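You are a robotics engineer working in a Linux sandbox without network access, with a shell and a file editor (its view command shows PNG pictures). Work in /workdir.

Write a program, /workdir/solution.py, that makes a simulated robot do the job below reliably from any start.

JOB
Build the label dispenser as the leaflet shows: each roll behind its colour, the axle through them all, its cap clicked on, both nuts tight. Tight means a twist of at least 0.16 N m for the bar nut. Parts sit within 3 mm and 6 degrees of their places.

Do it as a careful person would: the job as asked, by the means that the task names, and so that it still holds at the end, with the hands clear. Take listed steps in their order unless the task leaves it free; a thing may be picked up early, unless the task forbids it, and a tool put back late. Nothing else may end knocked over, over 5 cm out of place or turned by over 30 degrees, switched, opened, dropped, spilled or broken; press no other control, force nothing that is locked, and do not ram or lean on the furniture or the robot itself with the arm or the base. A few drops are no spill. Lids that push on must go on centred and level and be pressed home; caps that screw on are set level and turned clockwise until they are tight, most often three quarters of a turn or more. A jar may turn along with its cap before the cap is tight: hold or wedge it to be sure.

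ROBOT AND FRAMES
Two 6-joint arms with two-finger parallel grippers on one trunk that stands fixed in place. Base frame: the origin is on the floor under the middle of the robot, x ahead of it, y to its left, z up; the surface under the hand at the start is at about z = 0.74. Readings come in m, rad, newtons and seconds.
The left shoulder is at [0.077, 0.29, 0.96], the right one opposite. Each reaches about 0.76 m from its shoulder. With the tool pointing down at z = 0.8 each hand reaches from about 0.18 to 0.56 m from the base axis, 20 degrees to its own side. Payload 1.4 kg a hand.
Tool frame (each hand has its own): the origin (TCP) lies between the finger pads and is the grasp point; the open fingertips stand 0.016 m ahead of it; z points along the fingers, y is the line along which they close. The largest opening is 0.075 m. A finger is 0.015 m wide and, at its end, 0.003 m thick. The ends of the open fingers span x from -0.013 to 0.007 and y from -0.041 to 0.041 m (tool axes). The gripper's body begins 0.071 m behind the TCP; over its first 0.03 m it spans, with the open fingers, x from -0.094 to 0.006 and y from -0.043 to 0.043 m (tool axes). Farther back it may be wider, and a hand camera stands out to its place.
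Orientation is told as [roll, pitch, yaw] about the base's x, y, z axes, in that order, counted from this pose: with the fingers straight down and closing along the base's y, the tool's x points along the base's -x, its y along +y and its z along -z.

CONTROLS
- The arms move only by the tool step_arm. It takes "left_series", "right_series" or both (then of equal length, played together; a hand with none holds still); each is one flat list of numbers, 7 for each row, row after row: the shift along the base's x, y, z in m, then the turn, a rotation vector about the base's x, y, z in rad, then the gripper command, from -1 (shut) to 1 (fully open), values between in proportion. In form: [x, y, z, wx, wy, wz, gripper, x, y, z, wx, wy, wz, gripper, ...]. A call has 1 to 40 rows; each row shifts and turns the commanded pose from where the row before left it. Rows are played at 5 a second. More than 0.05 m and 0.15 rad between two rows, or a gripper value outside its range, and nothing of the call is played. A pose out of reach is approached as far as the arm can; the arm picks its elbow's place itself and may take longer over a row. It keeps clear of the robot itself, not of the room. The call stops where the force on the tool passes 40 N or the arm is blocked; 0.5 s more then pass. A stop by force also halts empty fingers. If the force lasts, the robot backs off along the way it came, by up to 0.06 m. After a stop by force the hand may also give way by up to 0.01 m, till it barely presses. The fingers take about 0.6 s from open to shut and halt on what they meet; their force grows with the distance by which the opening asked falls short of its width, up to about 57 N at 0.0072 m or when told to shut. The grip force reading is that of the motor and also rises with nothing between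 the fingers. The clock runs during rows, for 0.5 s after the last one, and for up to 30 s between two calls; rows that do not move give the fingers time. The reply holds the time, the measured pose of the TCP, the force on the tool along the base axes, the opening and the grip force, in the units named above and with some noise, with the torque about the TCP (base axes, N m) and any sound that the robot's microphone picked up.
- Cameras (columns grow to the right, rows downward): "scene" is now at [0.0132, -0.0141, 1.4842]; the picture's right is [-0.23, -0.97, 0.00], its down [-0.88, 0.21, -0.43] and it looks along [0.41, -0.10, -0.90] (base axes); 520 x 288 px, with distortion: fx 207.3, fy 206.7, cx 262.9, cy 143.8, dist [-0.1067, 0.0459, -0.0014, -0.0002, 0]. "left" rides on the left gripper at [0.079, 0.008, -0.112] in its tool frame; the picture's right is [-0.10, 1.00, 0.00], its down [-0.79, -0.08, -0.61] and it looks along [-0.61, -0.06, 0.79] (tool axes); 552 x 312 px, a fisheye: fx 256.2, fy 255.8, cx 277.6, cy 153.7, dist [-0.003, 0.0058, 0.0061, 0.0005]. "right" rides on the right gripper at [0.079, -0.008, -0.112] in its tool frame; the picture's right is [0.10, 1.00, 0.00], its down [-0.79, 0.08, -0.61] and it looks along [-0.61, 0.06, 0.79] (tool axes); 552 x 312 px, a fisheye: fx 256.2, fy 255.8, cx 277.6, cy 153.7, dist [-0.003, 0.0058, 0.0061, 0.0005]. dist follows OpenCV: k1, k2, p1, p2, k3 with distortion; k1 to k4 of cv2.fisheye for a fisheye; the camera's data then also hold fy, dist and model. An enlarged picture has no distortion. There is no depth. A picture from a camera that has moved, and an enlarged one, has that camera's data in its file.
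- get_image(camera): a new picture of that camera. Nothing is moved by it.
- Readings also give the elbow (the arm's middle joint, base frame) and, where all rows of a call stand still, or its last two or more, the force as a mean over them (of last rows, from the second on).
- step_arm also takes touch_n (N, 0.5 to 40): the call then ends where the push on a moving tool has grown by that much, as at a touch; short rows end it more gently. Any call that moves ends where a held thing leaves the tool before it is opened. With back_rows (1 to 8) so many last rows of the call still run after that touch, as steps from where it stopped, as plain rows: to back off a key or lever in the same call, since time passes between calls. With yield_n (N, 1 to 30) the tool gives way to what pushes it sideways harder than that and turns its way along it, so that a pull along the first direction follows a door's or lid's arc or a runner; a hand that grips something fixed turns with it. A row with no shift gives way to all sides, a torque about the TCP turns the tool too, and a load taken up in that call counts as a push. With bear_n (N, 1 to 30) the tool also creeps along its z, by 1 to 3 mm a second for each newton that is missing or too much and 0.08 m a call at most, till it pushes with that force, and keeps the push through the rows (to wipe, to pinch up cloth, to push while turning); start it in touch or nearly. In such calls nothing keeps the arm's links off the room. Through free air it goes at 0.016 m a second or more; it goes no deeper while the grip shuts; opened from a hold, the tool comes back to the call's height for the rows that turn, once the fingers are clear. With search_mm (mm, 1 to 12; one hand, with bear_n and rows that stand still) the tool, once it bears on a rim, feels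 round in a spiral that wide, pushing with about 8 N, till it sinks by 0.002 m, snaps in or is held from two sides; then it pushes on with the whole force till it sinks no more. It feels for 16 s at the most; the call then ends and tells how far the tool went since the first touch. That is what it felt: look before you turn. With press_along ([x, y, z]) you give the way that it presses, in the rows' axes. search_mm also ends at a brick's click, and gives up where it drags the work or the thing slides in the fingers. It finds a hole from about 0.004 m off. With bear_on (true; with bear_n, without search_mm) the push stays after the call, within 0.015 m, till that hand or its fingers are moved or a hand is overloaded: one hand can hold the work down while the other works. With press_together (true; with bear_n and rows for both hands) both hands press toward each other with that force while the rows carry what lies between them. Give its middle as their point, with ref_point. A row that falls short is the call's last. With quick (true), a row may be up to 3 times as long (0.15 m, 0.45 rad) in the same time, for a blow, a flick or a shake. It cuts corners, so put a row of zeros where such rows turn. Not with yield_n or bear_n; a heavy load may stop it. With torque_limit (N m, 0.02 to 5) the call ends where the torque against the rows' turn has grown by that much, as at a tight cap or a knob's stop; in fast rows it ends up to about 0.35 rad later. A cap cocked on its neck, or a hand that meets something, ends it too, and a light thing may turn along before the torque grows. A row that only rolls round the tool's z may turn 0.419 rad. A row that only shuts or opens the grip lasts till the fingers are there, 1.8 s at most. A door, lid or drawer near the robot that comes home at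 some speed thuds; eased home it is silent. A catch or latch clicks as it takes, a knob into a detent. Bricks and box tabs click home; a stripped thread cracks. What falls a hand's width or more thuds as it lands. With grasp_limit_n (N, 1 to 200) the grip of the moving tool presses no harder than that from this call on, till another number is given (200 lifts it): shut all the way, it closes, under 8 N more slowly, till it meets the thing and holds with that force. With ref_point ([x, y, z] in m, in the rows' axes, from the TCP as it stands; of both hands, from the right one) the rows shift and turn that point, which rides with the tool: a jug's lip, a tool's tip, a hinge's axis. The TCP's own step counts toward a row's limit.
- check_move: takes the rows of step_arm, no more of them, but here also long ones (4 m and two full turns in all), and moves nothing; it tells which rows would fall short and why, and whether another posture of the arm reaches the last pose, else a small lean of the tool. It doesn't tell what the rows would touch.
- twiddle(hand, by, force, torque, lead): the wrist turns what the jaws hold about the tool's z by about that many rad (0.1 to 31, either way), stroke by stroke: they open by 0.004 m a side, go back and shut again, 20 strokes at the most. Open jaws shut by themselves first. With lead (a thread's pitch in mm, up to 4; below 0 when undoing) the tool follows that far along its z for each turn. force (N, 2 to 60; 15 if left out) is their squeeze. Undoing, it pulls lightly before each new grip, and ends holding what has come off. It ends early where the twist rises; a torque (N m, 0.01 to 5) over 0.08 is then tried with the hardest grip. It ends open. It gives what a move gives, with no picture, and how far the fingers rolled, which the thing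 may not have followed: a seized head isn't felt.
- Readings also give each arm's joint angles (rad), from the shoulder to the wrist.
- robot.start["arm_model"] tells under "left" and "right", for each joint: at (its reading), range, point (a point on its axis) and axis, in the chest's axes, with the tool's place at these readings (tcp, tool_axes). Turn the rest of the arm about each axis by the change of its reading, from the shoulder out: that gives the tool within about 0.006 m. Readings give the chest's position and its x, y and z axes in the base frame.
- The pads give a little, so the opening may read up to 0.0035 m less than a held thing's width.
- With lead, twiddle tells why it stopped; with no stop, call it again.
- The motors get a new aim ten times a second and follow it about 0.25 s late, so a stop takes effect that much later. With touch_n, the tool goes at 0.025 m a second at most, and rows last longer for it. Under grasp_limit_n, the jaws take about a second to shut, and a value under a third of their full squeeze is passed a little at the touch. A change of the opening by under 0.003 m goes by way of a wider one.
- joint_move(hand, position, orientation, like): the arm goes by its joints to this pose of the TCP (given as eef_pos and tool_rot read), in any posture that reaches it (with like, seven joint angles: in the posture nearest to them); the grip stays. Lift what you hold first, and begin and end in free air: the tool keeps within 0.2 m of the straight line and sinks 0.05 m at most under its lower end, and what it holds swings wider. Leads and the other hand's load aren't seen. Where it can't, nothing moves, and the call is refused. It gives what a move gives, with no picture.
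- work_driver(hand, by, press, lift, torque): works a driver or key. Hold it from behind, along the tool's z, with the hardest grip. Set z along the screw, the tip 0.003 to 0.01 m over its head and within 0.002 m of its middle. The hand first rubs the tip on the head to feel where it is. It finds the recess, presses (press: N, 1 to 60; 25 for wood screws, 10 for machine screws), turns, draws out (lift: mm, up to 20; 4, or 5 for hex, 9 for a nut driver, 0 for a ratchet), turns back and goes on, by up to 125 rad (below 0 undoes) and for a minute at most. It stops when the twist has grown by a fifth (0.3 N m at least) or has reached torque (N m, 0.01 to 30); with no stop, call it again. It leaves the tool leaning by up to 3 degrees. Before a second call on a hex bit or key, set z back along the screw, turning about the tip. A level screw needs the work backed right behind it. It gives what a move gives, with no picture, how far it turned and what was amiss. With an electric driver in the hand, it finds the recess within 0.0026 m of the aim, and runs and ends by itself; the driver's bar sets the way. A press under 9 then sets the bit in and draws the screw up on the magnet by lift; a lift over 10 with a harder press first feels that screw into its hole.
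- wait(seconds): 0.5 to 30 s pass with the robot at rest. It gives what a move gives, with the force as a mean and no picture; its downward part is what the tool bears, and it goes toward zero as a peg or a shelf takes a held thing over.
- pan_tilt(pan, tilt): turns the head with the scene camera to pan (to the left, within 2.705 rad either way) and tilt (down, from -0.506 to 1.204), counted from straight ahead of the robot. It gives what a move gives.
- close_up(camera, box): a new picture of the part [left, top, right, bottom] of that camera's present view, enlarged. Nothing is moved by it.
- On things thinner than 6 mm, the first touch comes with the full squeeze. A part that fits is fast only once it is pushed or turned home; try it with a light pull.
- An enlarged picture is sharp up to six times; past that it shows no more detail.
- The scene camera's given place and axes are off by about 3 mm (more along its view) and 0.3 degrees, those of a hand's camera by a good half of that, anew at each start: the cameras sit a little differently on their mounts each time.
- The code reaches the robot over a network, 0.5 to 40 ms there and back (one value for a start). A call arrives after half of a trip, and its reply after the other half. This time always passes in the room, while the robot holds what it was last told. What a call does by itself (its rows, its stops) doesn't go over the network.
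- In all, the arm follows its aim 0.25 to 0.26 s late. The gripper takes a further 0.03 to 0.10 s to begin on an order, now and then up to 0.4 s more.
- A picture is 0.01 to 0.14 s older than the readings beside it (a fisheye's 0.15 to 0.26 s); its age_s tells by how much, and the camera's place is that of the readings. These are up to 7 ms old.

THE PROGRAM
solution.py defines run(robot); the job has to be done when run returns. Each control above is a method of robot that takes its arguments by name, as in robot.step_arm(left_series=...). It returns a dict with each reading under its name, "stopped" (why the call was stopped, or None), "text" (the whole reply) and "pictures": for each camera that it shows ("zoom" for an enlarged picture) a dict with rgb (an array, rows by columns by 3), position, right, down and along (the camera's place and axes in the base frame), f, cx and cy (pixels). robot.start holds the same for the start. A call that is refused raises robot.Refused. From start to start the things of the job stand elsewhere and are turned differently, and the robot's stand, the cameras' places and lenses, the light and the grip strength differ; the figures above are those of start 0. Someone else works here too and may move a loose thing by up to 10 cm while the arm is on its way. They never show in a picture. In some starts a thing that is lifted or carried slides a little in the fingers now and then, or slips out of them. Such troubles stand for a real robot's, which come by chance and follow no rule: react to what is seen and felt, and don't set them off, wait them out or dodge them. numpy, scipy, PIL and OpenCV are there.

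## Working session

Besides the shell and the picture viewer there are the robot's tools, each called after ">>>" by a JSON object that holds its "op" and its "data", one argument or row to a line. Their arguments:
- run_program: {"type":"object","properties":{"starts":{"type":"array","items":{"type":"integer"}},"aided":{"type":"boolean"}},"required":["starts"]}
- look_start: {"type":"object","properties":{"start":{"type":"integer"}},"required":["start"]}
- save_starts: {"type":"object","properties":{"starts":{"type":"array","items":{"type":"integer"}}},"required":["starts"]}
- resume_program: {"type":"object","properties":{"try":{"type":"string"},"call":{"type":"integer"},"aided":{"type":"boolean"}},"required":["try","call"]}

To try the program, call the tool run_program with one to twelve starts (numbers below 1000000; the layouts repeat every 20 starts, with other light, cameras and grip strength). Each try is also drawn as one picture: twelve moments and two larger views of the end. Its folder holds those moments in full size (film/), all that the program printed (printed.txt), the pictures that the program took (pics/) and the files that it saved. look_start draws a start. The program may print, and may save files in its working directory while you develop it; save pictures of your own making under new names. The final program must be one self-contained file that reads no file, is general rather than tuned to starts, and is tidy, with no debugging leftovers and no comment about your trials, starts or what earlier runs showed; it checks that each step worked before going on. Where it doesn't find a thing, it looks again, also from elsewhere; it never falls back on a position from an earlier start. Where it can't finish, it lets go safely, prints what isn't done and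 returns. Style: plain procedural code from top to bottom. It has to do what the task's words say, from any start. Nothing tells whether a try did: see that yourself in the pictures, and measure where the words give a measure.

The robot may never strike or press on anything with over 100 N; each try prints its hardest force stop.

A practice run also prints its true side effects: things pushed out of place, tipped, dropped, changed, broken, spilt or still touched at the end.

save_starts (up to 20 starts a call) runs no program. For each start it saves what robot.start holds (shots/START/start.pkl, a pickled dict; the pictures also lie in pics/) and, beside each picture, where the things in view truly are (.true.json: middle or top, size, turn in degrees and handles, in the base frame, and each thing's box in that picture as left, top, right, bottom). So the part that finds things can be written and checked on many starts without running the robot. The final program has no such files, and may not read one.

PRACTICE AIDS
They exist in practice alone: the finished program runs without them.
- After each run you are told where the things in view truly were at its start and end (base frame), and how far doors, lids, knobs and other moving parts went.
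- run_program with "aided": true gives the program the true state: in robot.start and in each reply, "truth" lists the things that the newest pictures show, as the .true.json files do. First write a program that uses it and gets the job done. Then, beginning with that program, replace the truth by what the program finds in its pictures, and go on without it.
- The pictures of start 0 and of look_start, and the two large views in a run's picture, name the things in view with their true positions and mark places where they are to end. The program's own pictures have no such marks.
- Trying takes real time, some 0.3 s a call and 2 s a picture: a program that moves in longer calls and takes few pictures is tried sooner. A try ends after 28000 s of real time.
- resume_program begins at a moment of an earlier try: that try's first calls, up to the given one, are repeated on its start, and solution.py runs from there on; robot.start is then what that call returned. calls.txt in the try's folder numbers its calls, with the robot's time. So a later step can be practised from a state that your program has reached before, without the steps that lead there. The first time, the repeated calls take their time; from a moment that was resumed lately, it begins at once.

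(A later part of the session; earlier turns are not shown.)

```bash
cd /workdir && cat src/f_search.py src/g_planning.py
```

```text
# ---------------------------------------------------------------- finding the parts

TABLE_HEIGHT = 0.745
WORKSPACE = (0.17, 0.69), (-0.64, 0.64)
ROLLS = [f"roll {number}" for number in range(1, 7)]
END_PLATES = ["end plate 1", "end plate 2"]
DIVIDERS = [f"divider {number}" for number in range(1, 6)]
NUTS = ["nut 1", "nut 2"]
KIT = {"bar": ["bar"], "roll": ROLLS, "cap": ["cap"], "nut": NUTS, "plate": DIVIDERS + END_PLATES, "axle": ["axle"]}
PARTS = [name for names in KIT.values() for name in names]

# Ways to rest: the height over the table and the tilt about the part's x. The first is as the kit is laid out.
RESTS = {"bar": [(0.016, 0), (0.006, 0)], "axle": [(0.019, 0), (0.0085, -0.033)],
         "plate": [(0.046, 0), (PLATE_HALF, np.pi / 2)],
         "roll": [(0.030, 0), (ROLL_RADIUS, 0), (ROLL_HALF, np.pi / 2)],
         "cap": [(CAP_HALF, 0), (0.012, np.pi / 2)],
         "nut": [(0, 0), (NUT_HEIGHT, np.pi), (0.012, np.pi / 2)]}
HEADINGS = {"bar": 72, "axle": 72, "plate": 24}


def colours(view, points):
    """Hue in degrees, saturation and brightness of a view at points of the room."""
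    pixels = project(view, apply(inverse(where(view["camera"])), points))
    return np.moveaxis(view["hsv"][row_and_column(view, pixels)], -1, 0)


def main_hue(hue, saturation, brightness):
    """The hue of the most vivid samples."""
    total = np.sum((saturation ** 2 * brightness) ** 3 * np.exp(1j * np.radians(hue)))
    return np.angle(total, deg=True) % 360


def hue_gap(first, second):
    return np.abs((first - second + 180) % 360 - 180)


def upper_points(kind, rotation):
    """Some points on those faces of a shape that look upward when it is turned this way."""
    points = []
    for corners, planes in zip(SHAPES[kind]["corners"], SHAPES[kind]["planes"]):
        for plane in planes[planes[:, :3] @ rotation[2] > 0.6]:
            face = corners[np.abs(corners @ plane[:3] + plane[3]) < 1e-5]
            points += [share * face + (1 - share) * face.mean(0) for share in (0.45, 0.75)]
    return np.random.default_rng(0).permutation(np.vstack(points))[:40]


def colour_scores(view, name, rotation, places):
    """For many places of a part, how much of its upper side has the part's own colour in a view."""
    kind = FRAMES[name]["kind"]
    points = upper_points(kind, rotation)
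    hue, saturation, brightness = colours(view, places[:, None] + points @ rotation.T)
    grey = (saturation < 0.24) & ((saturation < 0.12) | (hue_gap(hue, 125) > 45))
    if kind == "cap":
        right = (hue_gap(hue, 187) < 20) & (saturation > 0.4)
    elif kind == "nut":
        right = (hue_gap(hue, 40) < 20) & (saturation > 0.6)
    elif kind == "roll":
        gaps = hue_gap(np.arange(361)[:, None], np.array([FRAMES[roll]["hue"] for roll in ROLLS]))
        own = (gaps.argmin(1) == ROLLS.index(name)) & (gaps.min(1) < 25)
        right = own[hue.astype(int)] & (saturation > 0.45)
    elif kind == "axle":
        right = grey & ((brightness < 0.38) | (points[:, 1] > KNOB_LENGTH - AXLE_HALF))
    elif kind == "plate":
        right = grey & ((brightness < 0.5) == (name in END_PLATES))
    elif kind == "bar":
        right = grey
    else:
        right = saturation < 0.33
    return right.mean(1)


def read_labels(view):
    """Notes the colour of the label in front of each roll's place, from left to right."""
    patch = box((BASE_FRONT,), np.linspace(-0.011, 0.011, 23), np.linspace(-0.02, -0.003, 12))
    hues = [main_hue(*colours(view, apply(where("base"), patch + (2.5 - index) * SLOT_PITCH * Y)))
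            for index in range(len(ROLLS))]
    for name, hue in zip(ROLLS, hues):
        FRAMES[name]["hue"] = hue
    return min(hue_gap(*pair) for pair in itertools.combinations(hues, 2)) > 10


def outline_scores(view, name, rotation, places, tolerance):
    """For many places of a part, how much of its outline has an edge within the tolerance."""
    camera = where(view["camera"])
    distance = np.linalg.norm(places.mean(0) - camera[:3, 3])
    cells = np.round(places[:, :2] / (distance / 5)) @ (1, 1000)
    scores = np.zeros(len(places))
    for cell in np.unique(cells):
        middle = places[cells == cell].mean(0)
        points, _, normals = visible_edges(view, name, {view["camera"]: camera, name: pose(middle, rotation)})
        if len(points) > 20:
            some = ROBOT["random"].permutation(len(points))[:80]
            pixels = project(view, apply(inverse(camera), places[cells == cell, None] + points[some] - middle))
            misses = np.square(nearest_edges(view, pixels, normals[some])).sum(2)
            scores[cells == cell] = np.mean(1 / (1 + misses / (tolerance * view["f"] / distance) ** 2), axis=1)
    return scores


def sightings(view, name, area, rests, step):
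    """Scores and likely poses of a part in an area (xs, ys), given the (height, rotation) it may rest in."""
    grid = np.stack(np.meshgrid(*[np.arange(*limits, step) for limits in area]), -1)
    ground = np.c_[grid.reshape(-1, 2), np.full(grid[..., 0].size, rests[0][0])]
    robot = {other: place for other, place in all_poses(BELIEF["mean"]).items()
             if other.startswith((*HANDS, "scene"))}
    clear = inside(view, project(view, apply(inverse(where(view["camera"])), ground)))
    clear[clear] = unhidden(view["camera"], ground[clear], robot)
    found = []
    for height, rotation in rests:
        places, scores = ground * (1, 1, 0) + height * Z, np.zeros(len(ground))
        scores[clear] = 0.25 * colour_scores(view, name, rotation, places[clear])
        likely = scores > 0.08
        if likely.any():
            scores[likely] += outline_scores(view, name, rotation, places[likely], 0.7 * step)
            peaks = scores == cv2.dilate(scores.reshape(grid.shape[:2]), np.ones((7, 7))).ravel()
            found += [(scores[k], pose(places[k], rotation)) for k in np.flatnonzero(peaks & (scores > 0.5))]
    return found


def pokes(kind, other_kind, relative, margin):
    """Whether a point of one shape, posed on another shape, lies in that one."""
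    points = apply(relative, SHAPES[kind]["points"])
    return any(((points @ planes[:, :3].T + planes[:, 3]).max(1) < margin).any()
               for planes in SHAPES[other_kind]["planes"])


def obstacles(name):
    """Kind and pose of all known things but the named one."""
    return [(entry["kind"], where(other)) for other, entry in FRAMES.items()
            if other != name and entry["kind"] in OBSTACLES and not entry["lost"]]


def is_taken(name, place, things):
    """Whether the core of a part at a pose would lie in one of the things."""
    core = place @ np.diag([0.7, 0.7, 0.7, 1])
    return any(pokes(FRAMES[name]["kind"], kind, inverse(other) @ core, 0.002) for kind, other in things)


def confirm(view, name, candidates, spread, least):
    """Of the best (score, pose) candidates, fits a part at the one where outline and colour match best."""
    fitted, things = [], obstacles(name)
    ranked = [place for _, place in sorted(candidates, key=lambda entry: -entry[0])[:200]]
    for candidate in itertools.islice((place for place in ranked if not is_taken(name, place, things)), 10):
        set_frame(name, "room", candidate, spread)
        before = dict(BELIEF)
        share = fit(name, [view], least)
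        if share and not is_taken(name, where(name), things):
            colour = colour_scores(view, name, where(name)[:3, :3], where(name)[None, :3, 3])[0]
            fitted.append(((colour > 0.45) * (share + 0.25 * colour), where(name)))
        BELIEF.update(before)
    score, best = max(fitted, key=lambda entry: entry[0], default=(0, pose()))
    set_frame(name, "room", best, spread)
    FRAMES[name]["lost"] = not (score and fit(name, [view], least))
    return not FRAMES[name]["lost"]


def locate_base(view):
    rests = [(TABLE_HEIGHT + BASE_HEIGHT, turn(yaw * Z)) for yaw in np.arange(-10, 11) * 0.05]
    candidates = sightings(view, "base", ((0.25, 0.55), (-0.3, 0.3)), rests, 0.005)
    return confirm(view, "base", candidates, [0.005, 0.005, 0.01, 1e-4, 1e-4, 0.03], 0.85)


def locate(view, name, anyhow=False):
    """Searches a view for a part that rests as the kit is laid out, or else anyhow on the table or base."""
    kind, base = FRAMES[name]["kind"], where("base")
    supports = [(base[2, 3] - BASE_HEIGHT, WORKSPACE)]
    if anyhow:
        corners = corners_of("base")[:, :2]
        supports.append((base[2, 3], np.c_[corners.min(0), corners.max(0)]))
    candidates = []
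    for level, area in supports:
        rests = []
        for height, tilt in RESTS[kind] if anyhow else RESTS[kind][:1]:
            same_all_round = kind in ("nut", "cap") and tilt != np.pi / 2 or kind == "roll" and tilt
            count = 1 if same_all_round else HEADINGS.get(kind, 16) if anyhow else 1 + (kind == "axle")
            rests += [(level + height, base[:3, :3] @ spin[:3, :3] @ turn(tilt * X)) for spin in spins(Z, count)]
        candidates += sightings(view, name, area, rests, 0.0025)
    return confirm(view, name, candidates, [0.003, 0.003, 0.002, 0.01, 0.01, 0.08 if anyhow else 0.01], 0.5)


# ---------------------------------------------------------------- choosing grips

TRAVEL_HEIGHT = 0.075   # of the lowest carried point, over the base's top
CLEARANCE = 0.016       # by which the fingers open wider than a part
PARK = {"left": pose((0.25, 0.48, 0.97), downward()), "right": pose((0.25, -0.48, 0.97), downward())}
OTHER = {"left": "right", "right": "left"}


def tip_at(point, rotation):
    """The tool pose that has the middle of the fingertips at a point."""
    return pose(point - rotation @ (FINGER_TIP * Z), rotation)


SYMMETRIES = {"bar": spins(Z, 2), "plate": spins(Z, 2), "nut": spins(Z, 24), "cap": spins(Z, 24),
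              "axle": spins(Y, 24), "roll": spins(Y, 24)}

# Turns of a part that the closing fingers bring about or put right by themselves.
LEEWAY = {"bar": [pose(rotation=turn(angle * Y)) for angle in (-0.2, -0.1, 0, 0.1, 0.2)]}

# Ways to grip: the cost, the tool's pose in the part's axes and the width between the fingers.
GRIPS = {
    "bar": [(10 * abs(y), tip_at((0, y, 0.005 * abs(pitch) - 0.003), downward(np.pi / 2, pitch)), 0.016)
            for y in (0, -0.03, 0.03) for pitch in (0, -0.3, 0.3, -0.6, 0.5)],
    "plate": [(0, pose((0, 0, 0.016), downward(0, pitch)), 2 * PLATE_HALF) for pitch in np.arange(-4, 3) * 0.2],
    "roll": [(abs(pitch + 0.3), side @ tip_at((0, -0.0065 - 0.018 * pitch, -0.009), downward(np.pi / 2, pitch)),
              2 * ROLL_RADIUS) for side in spins(Z, 2) for pitch in (-0.15, -0.3, -0.45, -0.6)],
    "nut": [(0, tip_at((0, 0, 0.0064), downward(0, pitch)), 0.024) for pitch in (0, -0.25, -0.5)],
    "cap": [(0, tip_at((-0.006 * pitch, 0, 0.005 * abs(pitch) - 0.007), downward(0, pitch)), 0.024)
            for pitch in (0, -0.4, -0.75, 0.6)],
    "axle": [(0, pose((0, -0.04, 0.007), downward(yaw, pitch)), 0.01)
             for yaw in (-np.pi / 2, np.pi / 2) for pitch in (-0.7, -0.5, -0.25, 0, 0.25)]}


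def hand_solids(hand, tool, opening):
    """Kind and pose of the fingers, body and camera of a hand, with the margin that each needs."""
    fingers = [(f"finger {side}", tool @ pose(side * opening / 2 * Y), 0.001) for side in (-1, 1)]
    return fingers + [("hand", tool, 0.008), ("camera", tool @ FRAMES[hand + " camera"]["local"], 0.008)]


def collides(hand, tool, opening, name):
    """Whether a hand would touch the table or anything but the named part, at a pose or just over it."""
    table, things = where("base")[2, 3] - BASE_HEIGHT, obstacles(name)
    if name and FRAMES[name]["parent"] not in HANDS:
        table = min(table, corners_of(name)[:, 2].min())
    for lift in (0, 0.015, 0.035):
        for kind, place, margin in hand_solids(hand, shifted(tool, lift * Z), opening):
            points = apply(place, SHAPES[kind]["points"])
            if points[:, 2].min() < table + (0.023 if kind in ("hand", "camera") else margin):
                return True
            for other_kind, other_place in things:
                relative = inverse(other_place) @ place
                if pokes(kind, other_kind, relative, margin) or pokes(other_kind, kind, inverse(relative), margin):
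                    return True
    return False


def room_for(hand, goal):
    """The least room that a joint has left, at a pose and over it."""
    room = reading_for(hand, goal)[2]
    return room if room < 0 else min(room, reading_for(hand, shifted(goal, 0.1 * Z))[2])


def easiest(hand, options, is_free=lambda goal: True):
    """Of (cost, tool pose, choice), the cost and choice of one that is cheap and well within reach."""
    best = np.inf, None
    for cost, goal, choice in sorted(options, key=lambda option: option[0]):
        if cost >= best[0]:
            break
        room = room_for(hand, goal)
        cost += 3 * max(0.45 - room, 0)
        if room > 0.1 and cost < best[0] and is_free(goal):
            best = cost, choice
    return best


def hold_at(hand, name, places, grip, opening, like, onward=0.0):
    """The cost and the best of the equivalent poses of a part, for a grip of a hand."""
    def is_free(tool):
        pushed = shifted(tool, onward * where("base")[:3, 1])
        return not collides(hand, tool, opening, name) and (not onward or room_for(hand, pushed) > 0.1)

    options = []
    for place, symmetry in itertools.product(places, SYMMETRIES[FRAMES[name]["kind"]]):
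        tool = place @ symmetry @ grip
        tilt = angle_between(tool[:3, 2], -Z)
        if tilt < 1.2:
            swing = np.linalg.norm(difference(tool, like)[3:])
            options.append((tilt ** 2 + 0.2 * swing, tool, place @ symmetry))
    return easiest(hand, options, is_free)


def plan_carry(name, start, end, grips, hands=HANDS, onward=0.0):
    """The best way for one hand to take a part from one pose to another, and onward along the slots."""
    best = {"cost": np.inf}
    starts = [start @ leeway for leeway in LEEWAY.get(FRAMES[name]["kind"], [pose()])]
    for hand, (cost, grip, width) in itertools.product(hands, grips):
        more, first = hold_at(hand, name, starts, grip, width + CLEARANCE / 2, PARK[hand])
        if cost + more < best["cost"]:
            rest, last = hold_at(hand, name, [end], grip, width, first @ grip, onward)
            if cost + more + rest < best["cost"]:
                best = {"cost": cost + more + rest, "hand": hand, "grip": grip, "width": width,
                        "start": first, "end": inverse(where("base")) @ last}
    return best


def plan_route(name, seat, relays, grips, hands, onward):
    """The best way to a seat of the base, or to a relay where the part can be gripped anew."""
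    base = where("base")
    best = plan_carry(name, where(name), base @ seat, grips, hands, onward)
    least = best["cost"]
    for relay in relays:
        if least < 2.5:
            break
        rest = plan_carry(name, base @ relay, base @ seat, grips, hands, onward)["cost"]
        if rest + 1 < least:
            first = plan_carry(name, where(name), base @ relay, GRIPS[FRAMES[name]["kind"]])
            if first["cost"] + rest + 1 < least:
                best, least = {**first, "relay": True}, first["cost"] + rest + 1
    if least == np.inf:
        raise Trouble(f"no hand can take the {name} to its place")
    return best
```

```bash
cd /workdir && cat src/h_handling.py
```

```text
# ---------------------------------------------------------------- travelling and looking

def hang(hand, rotation):
    """How far the hand, with what it holds, reaches below its tool point when turned this way."""
    names = [name for name, entry in FRAMES.items() if entry["parent"] == hand]
    points = apply(inverse(where(hand)), np.vstack([corners_of(name) for name in names]))
    return -(points @ rotation[2]).min()


def lifted(hand, goal):
    """The pose over a goal in which the hand clears everything on the table, leaning if it must to reach."""
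    axis = unit(np.cross(goal[:3, 3] - ARMS[hand]["points"][0], Z))
    for lean in (0, 0.1, 0.2, 0.35):
        rotation = turn(lean * axis) @ goal[:3, :3]
        height = where("base")[2, 3] + TRAVEL_HEIGHT + hang(hand, rotation)
        over = pose((*goal[:2, 3], max(height, goal[2, 3])), rotation)
        if reading_for(hand, over)[2] > 0.03:
            break
    return over


def rise(hand):
    height = lifted(hand, where(hand))[2, 3] - where(hand)[2, 3]
    if height > 0.005:
        shift_hand(hand, height * Z, 0.015)


def travel(hand, goal):
    """Takes the hand up and across to the travelling height over a goal, the other one out of the way."""
    other = OTHER[hand]
    rise(hand)
    way = np.linspace(where(hand)[:3, 3], lifted(hand, goal)[:3, 3], 10)
    if not ARMS[other]["holds"] and np.linalg.norm(way - where(other)[:3, 3], axis=1).min() < 0.24:
        rise(other)
        move(other, PARK[other], 0.035)
    move(hand, lifted(hand, goal), 0.025 if ARMS[hand]["holds"] else 0.035)


def viewpoint(hand, target, distance, heading, slope):
    """A pose within reach from which the hand's camera sees a point, about in the direction given."""
    mount, options = FRAMES[hand + " camera"]["local"], []
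    for swing, steeper in itertools.product(np.arange(-5, 6) * 0.3, (0, -0.25, 0.25)):
        direction = turn((heading + swing) * Z) @ turn((slope + steeper) * Y) @ X
        for yaw, aside in itertools.product(np.arange(-4, 5) * 0.4, (0, -0.5, 0.5)):
            sight = downward(yaw) @ mount[:3, :3] @ (aside, -0.28, 1)
            lean = shortest_turn(sight, direction)
            rotation = turn(lean) @ downward(yaw)
            goal = pose(target - distance * direction - rotation @ mount[:3, 3], rotation)
            options.append((abs(swing) + abs(steeper) + 0.5 * abs(aside) + 0.7 * lean @ lean, goal, goal))
    goal = easiest(hand, options, lambda goal: not collides(hand, lifted(hand, goal), MAX_OPENING, None))[1]
    if goal is None:
        raise Trouble(f"the {hand} camera cannot be brought into place")
    return lifted(hand, goal)


def observe(camera, name):
    """Looks at a part that may have been shifted a little; tells whether it was found."""
    view = look(camera, corners_of(name), 0.012 + 2 * doubt(name, camera + " camera"))
    return refit(name, [view], np.diag([0.002, 0.002, 0.001, 0.01, 0.01, 0.03]), (0.3, 1, 3))


def observe_base(camera, least=0.5):
    return fit("base", [look(camera, corners_of("base"), 0.005 + 2 * doubt("base", camera + " camera"))], least)


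def park():
    """Takes the empty hands out of the way."""
    for hand in HANDS:
        if not ARMS[hand]["holds"] and np.linalg.norm(difference(PARK[hand], where(hand))[:3]) > 0.05:
            travel(hand, PARK[hand])


def calibrate(hand):
    """Finds the arm's errors by looking at the base, and the camera's by looking at the fingers."""
    found = 0
    for heading, distance in ((0, 0.29), (1.2, 0.24), (-1.2, 0.24), (0.5, 0.33), (-0.5, 0.33), (0, 0.24)):
        if found < 3:
            travel(hand, viewpoint(hand, where("base")[:3, 3], distance, heading, 1.1))
            found += observe_base(hand, 0.85) > 0
    if found < 2:
        raise Trouble(f"the {hand} camera does not find the base")
    view = look(hand, apply(where(hand), box((0,), (-0.045, 0.045), (-0.03, 0.016))), 0.004)
    for side in (-1, 1):
        fit(f"{hand} finger {side}", [view])


def turn_head(point):
    """Aims the scene camera at a point."""
    x, y, z = point - where("scene camera")[:3, 3]
    tilt = min(np.arctan2(-z, np.hypot(x, y)), 1.2)
    note_readings(ROBOT["robot"].pan_tilt(pan=float(np.arctan2(y, x)), tilt=float(tilt)))
    picture = ROBOT["robot"].get_image(camera="scene")["pictures"]["scene"]
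    set_frame("scene camera", "room", camera_pose(picture), SCENE_CAMERA_ERROR)


def survey():
    """Finds the base, reads its labels, finds the parts and calibrates both arms."""
    set_frame("base", "room", pose(TABLE_HEIGHT * Z), np.zeros(6), "base")
    for kind, names in KIT.items():
        for name in names:
            set_frame(name, "room", pose(), np.zeros(6), kind)
            FRAMES[name]["lost"] = True
    park()
    for aim in (None, (0.4, 0, TABLE_HEIGHT), (0.45, 0.2, TABLE_HEIGHT), (0.45, -0.2, TABLE_HEIGHT)):
        if aim:
            turn_head(aim)
        view = overview(box(*WORKSPACE, (TABLE_HEIGHT, TABLE_HEIGHT + 0.075)))
        if locate_base(view):
            break
    else:
        set_frame("base", "room", pose(TABLE_HEIGHT * Z), np.zeros(6))
        raise Trouble("the base is not to be seen")
    set_frame("leaflet", "base", pose(), np.zeros(6), "leaflet")
    legible = read_labels(view)
    for name in PARTS:
        if legible or name not in ROLLS:
            locate(view, name)
    for hand in HANDS:
        calibrate(hand)
        if not legible:
            travel(hand, viewpoint(hand, apply(where("base"), BASE_FRONT * X), 0.22, 0, 0.9))
            legible = read_labels(look(hand, corners_of("base")))
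    if not legible:
        raise Trouble("the labels on the base cannot be read")


def search_views(last):
    """Views of the table: from the head, then from the hands' cameras, first at where a part was last."""
    park()
    yield overview(box(*WORKSPACE, (TABLE_HEIGHT, TABLE_HEIGHT + 0.075)))
    base = where("base")[:3, 3]
    spots = [last * (1, 1, 0) + base[2] * Z] + [base + (0.05, y, 0) for y in (0.35, 0, -0.35)]
    for spot, heading in itertools.product(spots, (0.8, -0.8)):
        hand = "left" if spot[1] + 0.01 * heading > base[1] else "right"
        if not ARMS[hand]["holds"] and np.linalg.norm(spot - base) < 0.7:
            travel(hand, viewpoint(hand, spot, 0.3, heading, 1.2))
            yield look(hand, spot, 0.13)


def find(name, seats):
    """Searches for a lost part: where it was and at the seats it might have dropped into, then all over."""
    likely = [(1, where(name))] + [(0, where("base") @ seat) for seat in seats]
    for view in search_views(where(name)[:3, 3]):
        if (confirm(view, name, likely, [0.003, 0.003, 0.003, 0.04, 0.04, 0.04], 0.7)
                or locate(view, name, anyhow=True)):
            return
    raise Trouble(f"the {name} is nowhere to be seen")


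def watch(hand):
    """Brings an idle hand's camera to its own side of the base, to look along the row of slots."""
    goal = viewpoint(hand, apply(where("base"), 0.04 * Z), 0.43, 1.5 if hand == "right" else -1.5, 0.45)
    if np.linalg.norm(difference(goal, where(hand))[:3]) > 0.02:
        ARMS[hand]["opening"] = MAX_OPENING
        travel(hand, goal)
        observe_base(hand)


def steer(hand, goal, check, tolerance, tries=4):
    """Looks and corrects till the tool is at the pose that goal() gives; returns the miss."""
    for attempt in range(tries + 1):
        check()
        error = difference(goal(), where(hand))
        miss = max(np.linalg.norm(error[:2]), abs(error[2]) / 2, 0.04 * np.linalg.norm(error[3:]))
        if miss < tolerance or attempt == tries:
            return miss
        nudge(hand, goal())


# ---------------------------------------------------------------- picking and placing

def take(name, plan):
    """Grips a part as planned."""
    hand = plan["hand"]
    symmetry = inverse(where(name)) @ plan["start"]

    def over(height):
        return shifted(where(name) @ symmetry @ plan["grip"], height * Z)

    def check():
        if not observe(hand, name):
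            FRAMES[name]["lost"] = True
            raise Trouble(f"the {name} is not where it was")

    ARMS[hand]["opening"] = min(plan["width"] + CLEARANCE, MAX_OPENING)
    travel(hand, over(0))
    check()
    move(hand, over(0.03), 0.02)
    steer(hand, lambda: over(0.03), check, 0.003)
    nudge(hand, over(0), 0.01)
    steer(hand, lambda: over(0), lambda: observe(hand, name), 0.0015, 2)
    ARMS[hand].update(plan=plan, picked=where(hand))
    x, _, z, _, pitch, _ = difference(inverse(where(hand)) @ over(0), pose())
    grasp(hand, name, plan["width"], pose((x, 0, z), turn(pitch * Y)) @ inverse(plan["grip"]))


def tool_for(hand, seat, height=0.0):
    """The tool pose that puts the held part at a height over a seat on the base."""
    return where("base") @ shifted(seat, height * Z) @ where(hand, ARMS[hand]["holds"])


def slides(hand):
    """The twists, in the held part's axes, by which it may slide a millimetre or turn between the pads."""
    across, closing, along, point = where(hand, ARMS[hand]["holds"])[:3].T
    return 0.001 * np.array([np.r_[across, 0, 0, 0], np.r_[along, 0, 0, 0],
                             40 * np.r_[np.cross(point, closing), closing]])


def fit_held(hand, views, slide):
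    """Finds the held part in the views, allowing for more and more of a slide (in millimetres)."""
    if not refit(ARMS[hand]["holds"], views, slides(hand), (slide, 3 + slide, 9), 0.45):
        raise Trouble(f"the {ARMS[hand]['holds']} is not seen between the fingers")


def check_hold(hand, seat, thorough=False):
    """Finds the seat and the held part anew; in doubt, with more cameras than the hand's own."""
    name = ARMS[hand]["holds"]
    around = apply(where("base"), seat[:3, 3] * (1, 1, 0) + box((-0.07, 0.045), (-0.05, 0.05), (0,)))
    view = look(hand, np.vstack([around, corners_of(name)]), 0.003)
    fit("base", [view])
    if thorough or not fit(name, [view], 0.65):
        others = [OTHER[hand]] + ["scene"] * (name == "bar")
        fit_held(hand, [view] + [look(camera, corners_of(name), 0.015) for camera in others], 2 if thorough else 0.5)


def height_over(name, seat):
    return where(name, "base")[2, 3] - seat[2, 3]


def feel_along(hand, direction, distance, give=0.005, step=0.004):
    """Moves till the hand lags by the give, or pushes as hard, and eases off; tells whether it met something."""
    ends = [reading_for(hand, shifted(where(hand), length * direction))[0] for length in (0, 0.02)]
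    direction = unit(ends[1][:3, 3] - ends[0][:3, 3])
    start, lag, pushes = ARMS[hand]["read"][:3, 3], 0.0, []
    while (ARMS[hand]["read"][:3, 3] - start) @ direction < distance - 0.001:
        before = ARMS[hand]["read"][:3, 3]
        length = min(step, distance - (before - start) @ direction + 0.002)
        shift_hand(hand, length * direction, 0.003)
        lag = max(0.0, 0.9 * lag + length - (ARMS[hand]["read"][:3, 3] - before) @ direction)
        pushes.append(-direction @ ROBOT["last"][hand + "_wrist_force"])
        if max(lag, (pushes[-1] - min(pushes)) / ARM_STIFFNESS) > give:
            shift_hand(hand, -max(lag - 0.001, 0) * direction)
            return True
    return False


def place(hand, seat, entry):
    """Sets the held part on a seat of the base, steering it in from the height of the entry."""
    name = ARMS[hand]["holds"]
    travel(hand, tool_for(hand, seat))
    watch(OTHER[hand])
    for aside in (0, 0, 0.001, -0.001):
        aim = shifted(seat, aside * Y)
        check_hold(hand, seat, thorough=True)
        move(hand, tool_for(hand, aim, entry + 0.007), 0.02)
        steer(hand, lambda: tool_for(hand, aim, entry + 0.003), lambda: check_hold(hand, seat), 0.0008, 3)
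        stuck = entry > 0.03 and feel_along(hand, -Z, entry - 0.015, step=0.006)
        if entry > 0.03 and not stuck:
            steer(hand, lambda: tool_for(hand, aim, 0.015), lambda: check_hold(hand, seat), 0.001, 2)
        if not stuck:
            feel_along(hand, -Z, height_over(name, seat) + 0.006)
        check_hold(hand, seat)
        if height_over(name, seat) < 0.004:
            return
        shift_hand(hand, (entry + 0.025 - height_over(name, seat)) * Z)
    raise Trouble(f"the {name} does not go into its seat")
```

```bash
cd /workdir && cat src/j_assembly.py src/k_job.py src/dev.py
```

```text
# ---------------------------------------------------------------- the steps of the leaflet

BAR_TOP = WASHER_HEIGHT + BAR_HEIGHT
BAR_SEAT = pose((STUD_X, 0, BAR_TOP - BAR_HEIGHT / 2))
STUDS = {"left": pose((STUD_X, STUD_Y, BAR_TOP)), "right": pose((STUD_X, -STUD_Y, BAR_TOP))}
SLOTS = [pose((0, index * SLOT_PITCH, AXLE_HEIGHT)) for index in range(3, -4, -1)]
CRADLES = [shifted(slot, -SLOT_PITCH / 2 * Y) for slot in SLOTS[:-1]]
AXLE_PLAY = 0.003
AXLE_SEAT = shifted(SLOTS[-1], (AXLE_HALF - KNOB_LENGTH - PLATE_HALF - AXLE_PLAY / 2) * Y)
CAP_SEAT = shifted(AXLE_SEAT, (AXLE_HALF - 0.002) * Y) @ ALONG_Y
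ENTRY = {"bar": STUD_HEIGHT - WASHER_HEIGHT, "nut": 0.003, "plate": SLOT_DEPTH, "cap": 0.002,
         "roll": PLATE_RADIUS + ROLL_RADIUS}
KNOB_GRIP = tip_at((0, KNOB_LENGTH - AXLE_HALF - 0.009, -0.004), downward(np.pi / 2, -0.75))
FIRST_FEED = 0.135   # how far the axle is fed in before the hand moves to its knob
NUT_START = 0.0065   # height over the bar at which a nut rests on the stud's thread
NUT_GRIP_FORCE, NUT_TORQUE = 42, 0.2


def free(seats):
    """The seats that no part takes up."""
    places = [where(name, "base")[:3, 3] for name in PARTS if name not in ("bar", "axle") and not FRAMES[name]["lost"]]
    return [seat for seat in seats if np.linalg.norm(np.array(places) - seat[:3, 3], axis=1).min() > 0.012]


def check_rest(hand, name):
    """Looks where a part has come to rest on the base."""
    view = look(hand, corners_of(name), 0.04)
    fit("base", [view])
    if not refit(name, [view], np.diag([0.001, 0.001, 0.002, 0.02, 0.02, 0.02])):
        FRAMES[name]["lost"] = True
        raise Trouble(f"the {name} is not where it was put")


def leave(hand):
    name = ARMS[hand]["holds"]
    let_go(hand)
    rise(hand)
    check_rest(hand, name)


def fetch(name, seat, relays=(), grips=None, hands=HANDS, onward=0.0):
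    """Picks a part up with a grip that suits its seat; tells the hand and the seat as it is to be taken."""
    kind = FRAMES[name]["kind"]
    for _ in range(3):
        if FRAMES[name]["parent"] not in HANDS:
            take(name, plan_route(name, seat, free(relays), grips or GRIPS[kind], hands, onward))
        hand = FRAMES[name]["parent"]
        plan = ARMS[hand]["plan"]
        rise(hand)
        if "relay" not in plan:
            return hand, plan["end"]
        place(hand, plan["end"], ENTRY[kind])
        leave(hand)
    raise Trouble(f"the {name} gets no nearer to its place")


def sits(name, seat, tolerance=0.003):
    """Whether a part rests at a seat, with its axis the right way."""
    if FRAMES[name]["lost"] or FRAMES[name]["parent"] in HANDS:
        return False
    now, axis = where(name, "base"), 2 if FRAMES[name]["kind"] in ("nut", "cap") else 1
    along = abs(now[:3, axis] @ seat[:3, axis]) > np.cos(np.radians(6))
    return along and np.linalg.norm(now[:3, 3] - seat[:3, 3]) < tolerance


def put_in(name, seat, relays=()):
    """Sets the bar, a plate or a roll in its place."""
    kind = FRAMES[name]["kind"]
    if FRAMES[name]["lost"]:
        find(name, free([seat, *relays]))
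    if not sits(name, seat, 0.002):
        hand, end = fetch(name, seat, relays)
        place(hand, end, ENTRY[kind])
        leave(hand)
    if not sits(name, seat, 0.003):
        raise Trouble(f"the {name} does not sit right")
    set_frame(name, "base", seat, [0.0005, 0.001, 0.0005, 0.02, 0.005, 0.01])


def over_stud(hand, yaw, height, grip=GRIPS["nut"][0][1]):
    """The tool pose that holds a nut over the stud of a hand's side."""
    return where("base") @ STUDS[hand] @ pose(height * Z, turn(yaw * Z)) @ grip


def check_nut(name, hand):
    view = look(hand, apply(where("base"), STUDS[hand][:3, 3]), 0.06)
    fit("base", [view])
    if not fit(name, [view]):
        FRAMES[name]["lost"] = True
        raise Trouble(f"the {name} has left its stud")


def start_nut(name, hand, yaw):
    """Leaves a hand gripping a nut that is on the stud of its side."""
    stud = STUDS[hand]
    relays = [shifted(stud, (y - stud[1, 3]) * Y) for y in (0, 0.04, -0.04, 0.08, -0.08)]
    if FRAMES[name]["lost"]:
        find(name, [shifted(stud, height * Z) for height in (0, NUT_START)] + free(relays))
    if sits(name, shifted(stud, NUT_START / 2 * Z), NUT_START):
        start = where("base") @ stud @ pose(height_over(name, stud) * Z, turn(yaw * Z))
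        take(name, {"hand": hand, "grip": GRIPS["nut"][0][1], "width": 0.024, "start": start})
    else:
        fetch(name, shifted(stud, NUT_START * Z), relays, GRIPS["nut"][:1], [hand])
        place(hand, stud @ pose(NUT_START * Z, turn(yaw * Z)), ENTRY["nut"])


def screw_on(name, hand):
    """Turns a nut clockwise onto the stud of a hand's side, stroke by stroke, till it is tight."""
    yaws = np.array([yaw for yaw in np.arange(3, -3, -0.13) if reading_for(hand, over_stud(hand, yaw, 0))[2] > 0.2])
    if len(yaws) < 10:
        raise Trouble(f"the {hand} hand cannot turn the {name}")
    start_nut(name, hand, yaws[2])
    stroke, grip, height = yaws[2:], where(hand, name), min(height_over(name, STUDS[hand]), NUT_START)
    release(hand, "base")
    free_twists = []
    for _ in range(30):
        heights = height + (stroke - stroke[0]) / (2 * np.pi) * NUT_PITCH
        way = [over_stud(hand, yaw, level, grip) for yaw, level in zip(stroke, heights)]
        stopped = follow(hand, way[:-2], torque_limit=NUT_TORQUE, grasp_limit_n=NUT_GRIP_FORCE)
        now = np.argmin([np.linalg.norm(difference(tool, where(hand))[3:]) for tool in way[:-2]])
        if stopped and height < 0.0025:
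            follow(hand, way[now:now + 3], settle=3)
        twist = ROBOT["last"][hand + "_moment"][2]
        if not stopped:
            free_twists.append(twist)
        set_opening(hand, 0.036)
        set_frame(name, "base", shifted(STUDS[hand], heights[now] * Z), [0.0003, 0.0003, 0.001, 0.02, 0.02, 0.001])
        check_nut(name, hand)
        height = height_over(name, STUDS[hand])
        log("STROKE", stopped, twist, height, pm(inverse(STUDS[hand]) @ where(name, "base")))
        if stopped and height < 0.0015 and twist - np.median(free_twists or [0.05]) > NUT_TORQUE:
            rise(hand)
            return
        back = [over_stud(hand, yaw, height) for yaw in yaws[yaws >= stroke[now]][::-1]]
        nudge(hand, back[0])
        follow(hand, back)
        steer(hand, lambda: over_stud(hand, yaws[0], height), lambda: check_nut(name, hand), 0.001, 2)
        set_opening(hand, 0, grasp_limit_n=NUT_GRIP_FORCE)
        stroke, grip = yaws, GRIPS["nut"][0][1]
    raise Trouble(f"the {name} does not get tight")


def check_end(hand, cameras, slide):
    """Finds anew the base's end on a hand's side, and the axle or cap that the hand holds there."""
    name, side = ARMS[hand]["holds"], 1 if hand == "left" else -1
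    end = box((BASE_FRONT, BASE_BACK), (side * 0.09, side * BASE_HALF), (0,))
    part = apply(where(name), [(0, -AXLE_HALF, 0), (0, 0, 0)]) if name == "axle" else corners_of(name)
    views = [look(camera, np.vstack([apply(where("base"), end), part])) for camera in cameras]
    for camera, view in zip(cameras, views):
        if camera in HANDS:
            fit("base", [view])
    fit_held(hand, views, slide)


def check_axle(second="scene"):
    check_end("right", ("right", second), 0.5)


def check_cap():
    check_end("left", ("left", "scene"), 1)


def axle_at():
    """How far the axle's middle is to the left of the base's."""
    return where("axle", "base")[1, 3]


def in_line(y):
    """The axle's pose when it lies along the plates' holes with its middle at y."""
    rotation = where("axle", "base")[:3, :3]
    return pose((0, y, AXLE_HEIGHT), turn(shortest_turn(rotation[:, 1], Y)) @ rotation)


def feed_axle(end):
    """Slides the held axle on to a place, keeping the hand in line so that the axle does not bind."""
    along = where("base")[:3, 1]
    for _ in range(12):
        tr()
        if axle_at() > end - 0.0012:
            return True
        distance = min(end - axle_at(), 0.034)
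        nudge("right", tool_for("right", in_line(axle_at())))
        if feel_along("right", along, distance, 0.007, 0.007):
            shift_hand("right", -0.009 * along)
        check_axle()
    return False


def start_axle():
    """Feeds the axle in from the right by its shaft, till it rests in the plates by itself."""
    before = shifted(SLOTS[-1], -(AXLE_HALF + 0.008) * Y)
    seat = fetch("axle", before, hands=["right"], onward=FIRST_FEED)[1]
    travel("right", tool_for("right", seat))
    travel("left", viewpoint("left", apply(where("base"), (0, -0.15, AXLE_HEIGHT)), 0.33, -0.5, 0.5))
    observe_base("left")
    check_end("right", ("right", "left"), 3)
    move("right", tool_for("right", shifted(seat, -0.008 * Y), 0.004), 0.02)
    steer("right", lambda: tool_for("right", seat), lambda: check_axle("left"), 0.001)
    travel("left", PARK["left"])
    if not feed_axle(before[1, 3] + FIRST_FEED):
        raise Trouble("the axle does not slide through")
    let_go("right")
    rise("right")


def is_threaded():
    """Whether the axle's tip is in the plates."""
    x, y, z = apply(where("axle", "base"), AXLE_HALF * Y)
    return not FRAMES["axle"]["lost"] and np.hypot(x, z - AXLE_HEIGHT) < 0.008 and y > SLOTS[-1][1, 3] - 0.004


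def push_axle_home():
    """Takes the axle through all plates and rolls; the right hand stays on its knob."""
    if FRAMES["axle"]["lost"]:
        find("axle", [pose((0, y, AXLE_HEIGHT)) for y in np.arange(-0.13, 0.005, 0.01)])
    if not is_threaded():
        start_axle()
    set_frame("axle", "base", pose((0, axle_at(), AXLE_HEIGHT)), [0.001, 0.002, 0.001, 0.01, 0, 0.01])
    start = hold_at("right", "axle", [where("axle")], KNOB_GRIP, 0.03, PARK["right"], AXLE_SEAT[1, 3] - axle_at())[1]
    if start is None:
        raise Trouble("the right hand does not reach the axle's knob")
    take("axle", {"hand": "right", "grip": KNOB_GRIP, "width": 0.024, "start": start})
    check_axle()
    if not feed_axle(AXLE_SEAT[1, 3] + AXLE_PLAY / 2):
        raise Trouble("the axle does not slide home")


def press_cap(distance):
    """Moves the cap onto the axle's tip, then presses with both hands till it clicks; tells whether it did."""
    along = where("base")[:3, 1]
    ROBOT["heard"], presses = "", 0
    feel_along("left", -along, distance, 0.003, 0.003)
    while "snap" not in ROBOT["heard"] and presses < 8:
        shift_hand("right", 0.001 * along)
        shift_hand("left", -0.0015 * along)
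        presses += 1
    if presses:
        shift_hand("left", 0.00075 * presses * along)
        shift_hand("right", -0.001 * presses * along)
        shift_hand("left", 0.00075 * presses * along)
    return "snap" in ROBOT["heard"] and "pop" not in ROBOT["heard"]


def click_cap():
    """Clicks the cap onto the axle's tip while the right hand holds the knob, then centres the axle."""
    if FRAMES["cap"]["lost"]:
        find("cap", [CAP_SEAT])
    if not ARMS["right"]["holds"]:
        push_axle_home()
    before = shifted(fetch("cap", CAP_SEAT, hands=["left"])[1], 0.022 * Y)
    travel("left", tool_for("left", before))
    check_end("left", ("left", "scene"), 3)
    move("left", tool_for("left", shifted(before, 0.006 * Y), 0.004), 0.02)
    steer("left", lambda: tool_for("left", before), check_cap, 0.001)
    if not press_cap(0.025):
        raise Trouble("the cap does not click on")
    leave("left")
    tr()
    for _ in range(3):
        miss = CAP_SEAT[1, 3] - where("cap", "base")[1, 3]
        if abs(miss) > 0.0008:
            shift_hand("right", np.clip(miss, -0.003, 0.003) * where("base")[:3, 1])
            check_rest("left", "cap")
    let_go("right")
    rise("right")
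    check_rest("left", "cap")
    if "pop" in ROBOT["heard"] or not sits("cap", CAP_SEAT, 0.004):
        FRAMES["cap"]["lost"] = True
        raise Trouble("the cap has not stayed on")


# ---------------------------------------------------------------- the whole job

def withdraw():
    """After trouble: frees the hands from the dispenser and lifts them, with any loose part that they hold."""
    along = where("base")[:3, 1]
    for hand, arm in ARMS.items():
        if arm["holds"] == "cap" and np.linalg.norm(where("cap", "base")[:3, 3] - CAP_SEAT[:3, 3]) < 0.022:
            shift_hand(hand, 0.025 * along, 0.005)
        elif arm["holds"] == "axle" and is_threaded() and axle_at() > SLOTS[-1][1, 3] - 0.01:
            let_go(hand)
        elif arm["holds"] == "axle" and is_threaded():
            shift_hand(hand, (SLOTS[-1][1, 3] - AXLE_HALF - 0.015 - axle_at()) * along, 0.005)
        elif not arm["holds"] and arm["opening"] == 0:
            set_opening(hand, arm["gap"] + 0.012)
        rise(hand)


def put_back():
    """Sets down whatever a hand holds, where it was picked up."""
    for hand, arm in ARMS.items():
        if arm["holds"]:
            travel(hand, arm["picked"])
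            feel_along(hand, -Z, where(hand)[2, 3] - arm["picked"][2, 3] + 0.005, step=0.006)
            let_go(hand)
            rise(hand)


def persist(step, *details):
    """Does a step; after trouble it withdraws and tries again, every second time with a new grip."""
    for tries_left in range(5, -1, -1):
        try:
            if tries_left < 5:
                withdraw()
            if tries_left in (1, 3):
                put_back()
            return step(*details)
        except (Trouble, ROBOT["robot"].Refused) as trouble:
            if not tries_left:
                raise
            print(f"Trying again: {trouble}.")


def nearest_first(names):
    """Sorts like parts by their distance from the base."""
    return sorted(names, key=lambda name: np.linalg.norm(where(name, "base")[:3, 3]))


def steps():
    """The leaflet's steps in their order: what each is called, its function and its details."""
    plates = zip(nearest_first(END_PLATES) + nearest_first(DIVIDERS), [SLOTS[k] for k in (6, 0, 5, 4, 3, 2, 1)])
    stands = [where(name, "base") for name in ROLLS if not FRAMES[name]["lost"]]
    return ([("guide bar", put_in, "bar", BAR_SEAT)]
            + [(hand + " nut", screw_on, name, hand) for name, hand in zip(nearest_first(NUTS), HANDS)]
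            + [(name, put_in, name, slot, SLOTS) for name, slot in plates]
            + [(name, put_in, name, CRADLES[ROLLS.index(name)], stands + CRADLES) for name in nearest_first(ROLLS)]
            + [("axle", push_axle_home), ("cap", click_cap)])


def stand_down():
    withdraw()
    put_back()
    park()


def run(robot):
    set_up(robot)
    to_do = [("the whole job",)]
    try:
        survey()
        to_do = steps()
        while to_do:
            persist(*to_do[0][1:])
            to_do.pop(0)
    except (Trouble, robot.Refused) as trouble:
        print(f"Giving up: {trouble}.")
    try:
        stand_down()
    except (Trouble, robot.Refused) as trouble:
        print(f"The hands are not parked: {trouble}.")
    print("Not done: " + ", ".join(step[0] for step in to_do) + "." if to_do else "The dispenser is built.")
# ---- development hooks
import time as _time, pickle as _pickle, os as _os
np.set_printoptions(precision=2, suppress=True, linewidth=200)
_LOG = open('log.txt', 'w')
_T0 = _time.time()
_N = {'calls': 0, 'fit': 0}
def log(*a):
    print(*a, file=_LOG, flush=True)
def mm(v):
    v = np.asarray(v, float)
    return np.r_[v[:3] * 1e3, np.degrees(v[3:])].round(2)
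def pm(T):
    return mm(difference(T, pose()))
class _Counted:
    def __init__(s, robot): s._r = robot; s.start = robot.start; s.Refused = robot.Refused
    def __getattr__(s, k):
        f = getattr(s._r, k)
        def g(**kw):
            r = f(**kw); _N['calls'] += 1
            if 'truth' in r: ROBOT['truth'] = r['truth']
            if k not in ('close_up', 'get_image'):
                h = kw.get('hand') or ('left' if 'left_series' in kw else 'right')
                extra = [l for l in r['text'].split('\n') if not l.startswith(('t:', 'left_', 'right_', 'chest', 'head pan', 'left joints', 'right joints'))]
                n = len(kw.get(h + '_series', [])) // 7
                tot = np.reshape(kw.get(h + '_series', [0] * 7), (-1, 7)).sum(0)
                log(f"#{_N['calls']} t={r.get('t')} {k} {h} n={n} d={mm(tot[:6])}", {a: b for a, b in kw.items() if 'series' not in a and a != 'hand'} or '', 'p', r.get(h + '_eef_pos'), 'F', r.get(h + '_wrist_force'), 'M', r.get(h + '_moment'), 'gap', r.get(h + '_finger_gap'), ' | '.join(extra))
            return r
        return g
_set_up = set_up
def set_up(robot):
    _set_up(_Counted(robot))
_fit = fit
def overlay(view, name, poses, col, im):
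    px = expected_edges(view, name, poses)[0]
    for u, v in px: cv2.circle(im, (int(u * 16), int(v * 16)), 14, col, -1, cv2.LINE_AA, 4)
    return im
_os.makedirs('fits', exist_ok=True); _os.makedirs('dump', exist_ok=True)
def dump(name, views, a):
    for v in views:
        if 'id' not in v:
            v['id'] = _N['view'] = _N.get('view', 0) + 1
            cv2.imwrite(f"dump/v{v['id']}.png", v['rgb'][..., ::-1], [cv2.IMWRITE_PNG_COMPRESSION, 1])
    used = np.flatnonzero(sum(np.abs(frame(n, BELIEF['mean'])[1]).sum(0) for n in [name, 'base'] + [v['camera'] for v in views]))
    _pickle.dump((name, a, [{k: v[k] for k in ('id', 'f', 'centre', 'camera')} for v in views], ARMS, FRAMES, BELIEF['mean'], used, BELIEF['cov'][np.ix_(used, used)]), open(f"dump/f{_N['fit'] + 1}.pkl", 'wb'))
def fit(name, views, *a, **k):
    before = all_poses(BELIEF['mean']); FRAMES[name].pop('match', None); t0 = _time.time()
    big = views[0]['size'].max() > 1000
    if not big: dump(name, views, a)
    ok = _fit(name, views, *a, **k)
    after = all_poses(BELIEF['mean']); _N['fit'] += 1
    m = FRAMES[name].get('match', {})
    c = views[0]['camera']
    d = difference(before[c] @ inverse(after[c]) @ after[name], before[name])
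    log(f"   fit{_N['fit']} {name} {[v['camera'][0] for v in views]} {'ok' if ok else 'FAIL'}", ' '.join(f'{b:.3g}' for b in m.values()), 'moved', mm(d).round(1))
    for i, v in enumerate(views if ok or not big else []):
        if big and _N.get('big') == (name, round(ok, 1)): continue
        _N['big'] = name, round(ok, 1)
        im = np.ascontiguousarray(v['rgb'][..., ::-1])
        overlay(v, name, after, (0, 255, 0) if ok else (0, 0, 255), im)
        cv2.imwrite(f"fits/{_N['fit']:04d}_{i}.jpg", im)
    return ok
def snap(tag):
    ROBOT['ncalls'] = _N['calls']
    _pickle.dump(({k: v for k, v in ROBOT.items() if k != 'robot'}, ARMS, FRAMES, BELIEF), open(f'snap_{tag}.pkl', 'wb'))
    log('SNAP', tag, 'call', _N['calls'], 'wall', round(_time.time() - _T0), 'cpu', round(_time.process_time()))
def restore(robot, path):
    a, b, c, d = _pickle.load(open(path, 'rb'))
    for t, v in ((ROBOT, a), (ARMS, b), (FRAMES, c), (BELIEF, d)):
        t.clear(); t.update(v)
    ROBOT['robot'] = _Counted(robot)
    for e in FRAMES.values(): e.setdefault('lost', False)
    _N['calls'] = ROBOT.get('ncalls', 0)
def truth_parts(robot):
    T = robot.start['truth']
    bar = [t for t in T if t['name'] == 'guide bar'][0]['centre']
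    O = np.array([bar[0] - 0.137, bar[1], 0.771])
    set_frame('base', 'room', pose(O), [0.003, 0.003, 0.003, 1e-4, 1e-4, 0.01], 'base')
    n = 0
    for t in sorted(T, key=lambda t: t['centre'][1]):
        c = np.array(t['centre']) - O; s = [0.002, 0.002, 0.001, 0.01, 0.01, 0.01]
        if t['name'] in ('divider', 'end plate'):
            n += 1; set_frame(f'plate {n}', 'base', pose(c + 0.008 * Z), s, 'plate'); FRAMES[f'plate {n}']['dark'] = t['name'] == 'end plate'
        elif 'roll' in t['name']: set_frame(t['name'].split()[0] + ' roll', 'base', pose(c), s, 'roll')
        else:
            k = {'axle': 'axle', 'guide bar': 'bar', 'axle cap': 'cap'}[t['name']]; set_frame(k, 'base', pose(c), s, k)


KEEP = []
def keepv(tag, v):
    KEEP.append((tag, {k: v[k] for k in ('rgb', 'f', 'centre', 'camera')}, all_poses(BELIEF['mean']), {h: ARMS[h]['gap'] for h in HANDS}))
    _pickle.dump(KEEP, open('keep.pkl', 'wb'))


_nudge = nudge
def nudge(hand, goal, *a, **k):
    return _nudge(hand, goal, *a, **k)
def _wrap(fn):
    def g(*a, **k):
        t = _time.time()
        def sh(x): return pm(x) if isinstance(x, np.ndarray) and x.shape == (4, 4) else x if isinstance(x, (str, float, int)) else '.'
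        log('>>', fn.__name__, *[sh(x) for x in a])
        r = fn(*a, **k)
        if fn.__name__ == 'plan_route': log('   plan', r['hand'], round(r['cost'], 2), 'relay' in r, 'from', pm(r['start'] @ r['grip'] @ pose(rotation=TOOL_DOWN)), 'to', pm(where('base') @ r['end'] @ r['grip'] @ pose(rotation=TOOL_DOWN)), round(_time.time() - t, 1))
        if fn.__name__ in ('feel_along', 'steer', 'press_cap'): log('  ', fn.__name__, '->', round(r * 1e3, 2) if fn.__name__ == 'steer' else r)
        return r
    return g
for _f in ('plan_route', 'take', 'feed_axle', 'place', 'feel_along', 'steer', 'leave', 'put_in', 'screw_on', 'watch', 'find', 'withdraw', 'stand_down', 'start_axle', 'push_axle_home', 'click_cap', 'press_cap', 'calibrate', 'survey', 'put_back'):
    if _f in globals(): globals()[_f] = _wrap(globals()[_f])
_check_hold = check_hold
def check_hold(hand, seat, *a, **k):
    _check_hold(hand, seat, *a, **k)
    log('      at', mm(difference(where(ARMS[hand]['holds'], 'base'), seat)))
_sits = sits
def sits(name, seat, *a):
    r = _sits(name, seat, *a); log('   sits', name, r, mm(difference(where(name, 'base'), seat))); return r

def tr(pic=True):
    if 'truth' not in ROBOT and 'truth' not in ROBOT['robot'].start: return
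    if pic: ROBOT['robot'].get_image(camera='scene')
    T = ROBOT['truth']; y0 = ROBOT.get('y0', 0.0)
    def row(sel, off):
        out = []
        for t in sorted(T, key=lambda t: -t['centre'][1]):
            if sel(t['name']):
                y = (t['centre'][1] - y0) * 1e3
                out.append(f"{(y - off + 17) % 34 - 17:+.0f}/{(t['centre'][2] * 1e3) % 100:.0f}/{t['tilt']}")
        return ' '.join(out)
    log('   TRUE plates', row(lambda n: n in ('divider', 'end plate'), 0), ' rolls', row(lambda n: 'roll' in n, 17), [(t['name'], t['centre'], t['tilt']) for t in T if 'axle' in t['name']])
    if 'axle' in FRAMES: log('      est axle', pm(where('axle', 'base')))


_persist = persist
def persist(step, *a):
    r = _persist(step, *a)
    ROBOT['nstep'] = ROBOT.get('nstep', 0) + 1
    if ROBOT['nstep'] in (10, 16, 17, 18): tr()
    snap(f"s{ROBOT['nstep']}")
    return r
_survey = survey
def survey():
    T = ROBOT['robot'].start.get('truth')
    _survey()
    ROBOT['y0'] = round(where('base')[1, 3] / 0.05) * 0.05
    log('BASE', pm(where('base')))
    for n in PARTS: log('PART', n, FRAMES[n]['lost'], pm(where(n, 'base')))
    snap('s0')
_print = print
def print(*a, **k):
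    if 'file' not in k: _print('PRINT', *a, file=_LOG, flush=True)
    _print(*a, **k)
def resume(robot, path):
    restore(robot, path)
    to_do = ROBOT['steps'][ROBOT.get('nstep', 0):]
    return [(s[0], globals()[s[1]], *s[2:]) for s in to_do]
_steps = steps
def steps():
    r = _steps()
    names = {id(v): k for k, v in globals().items() if not k.startswith('_')}
    ROBOT['steps'] = [(s[0], names[id(s[1])], *s[2:]) for s in r]
    snap('s0')
    return r
```

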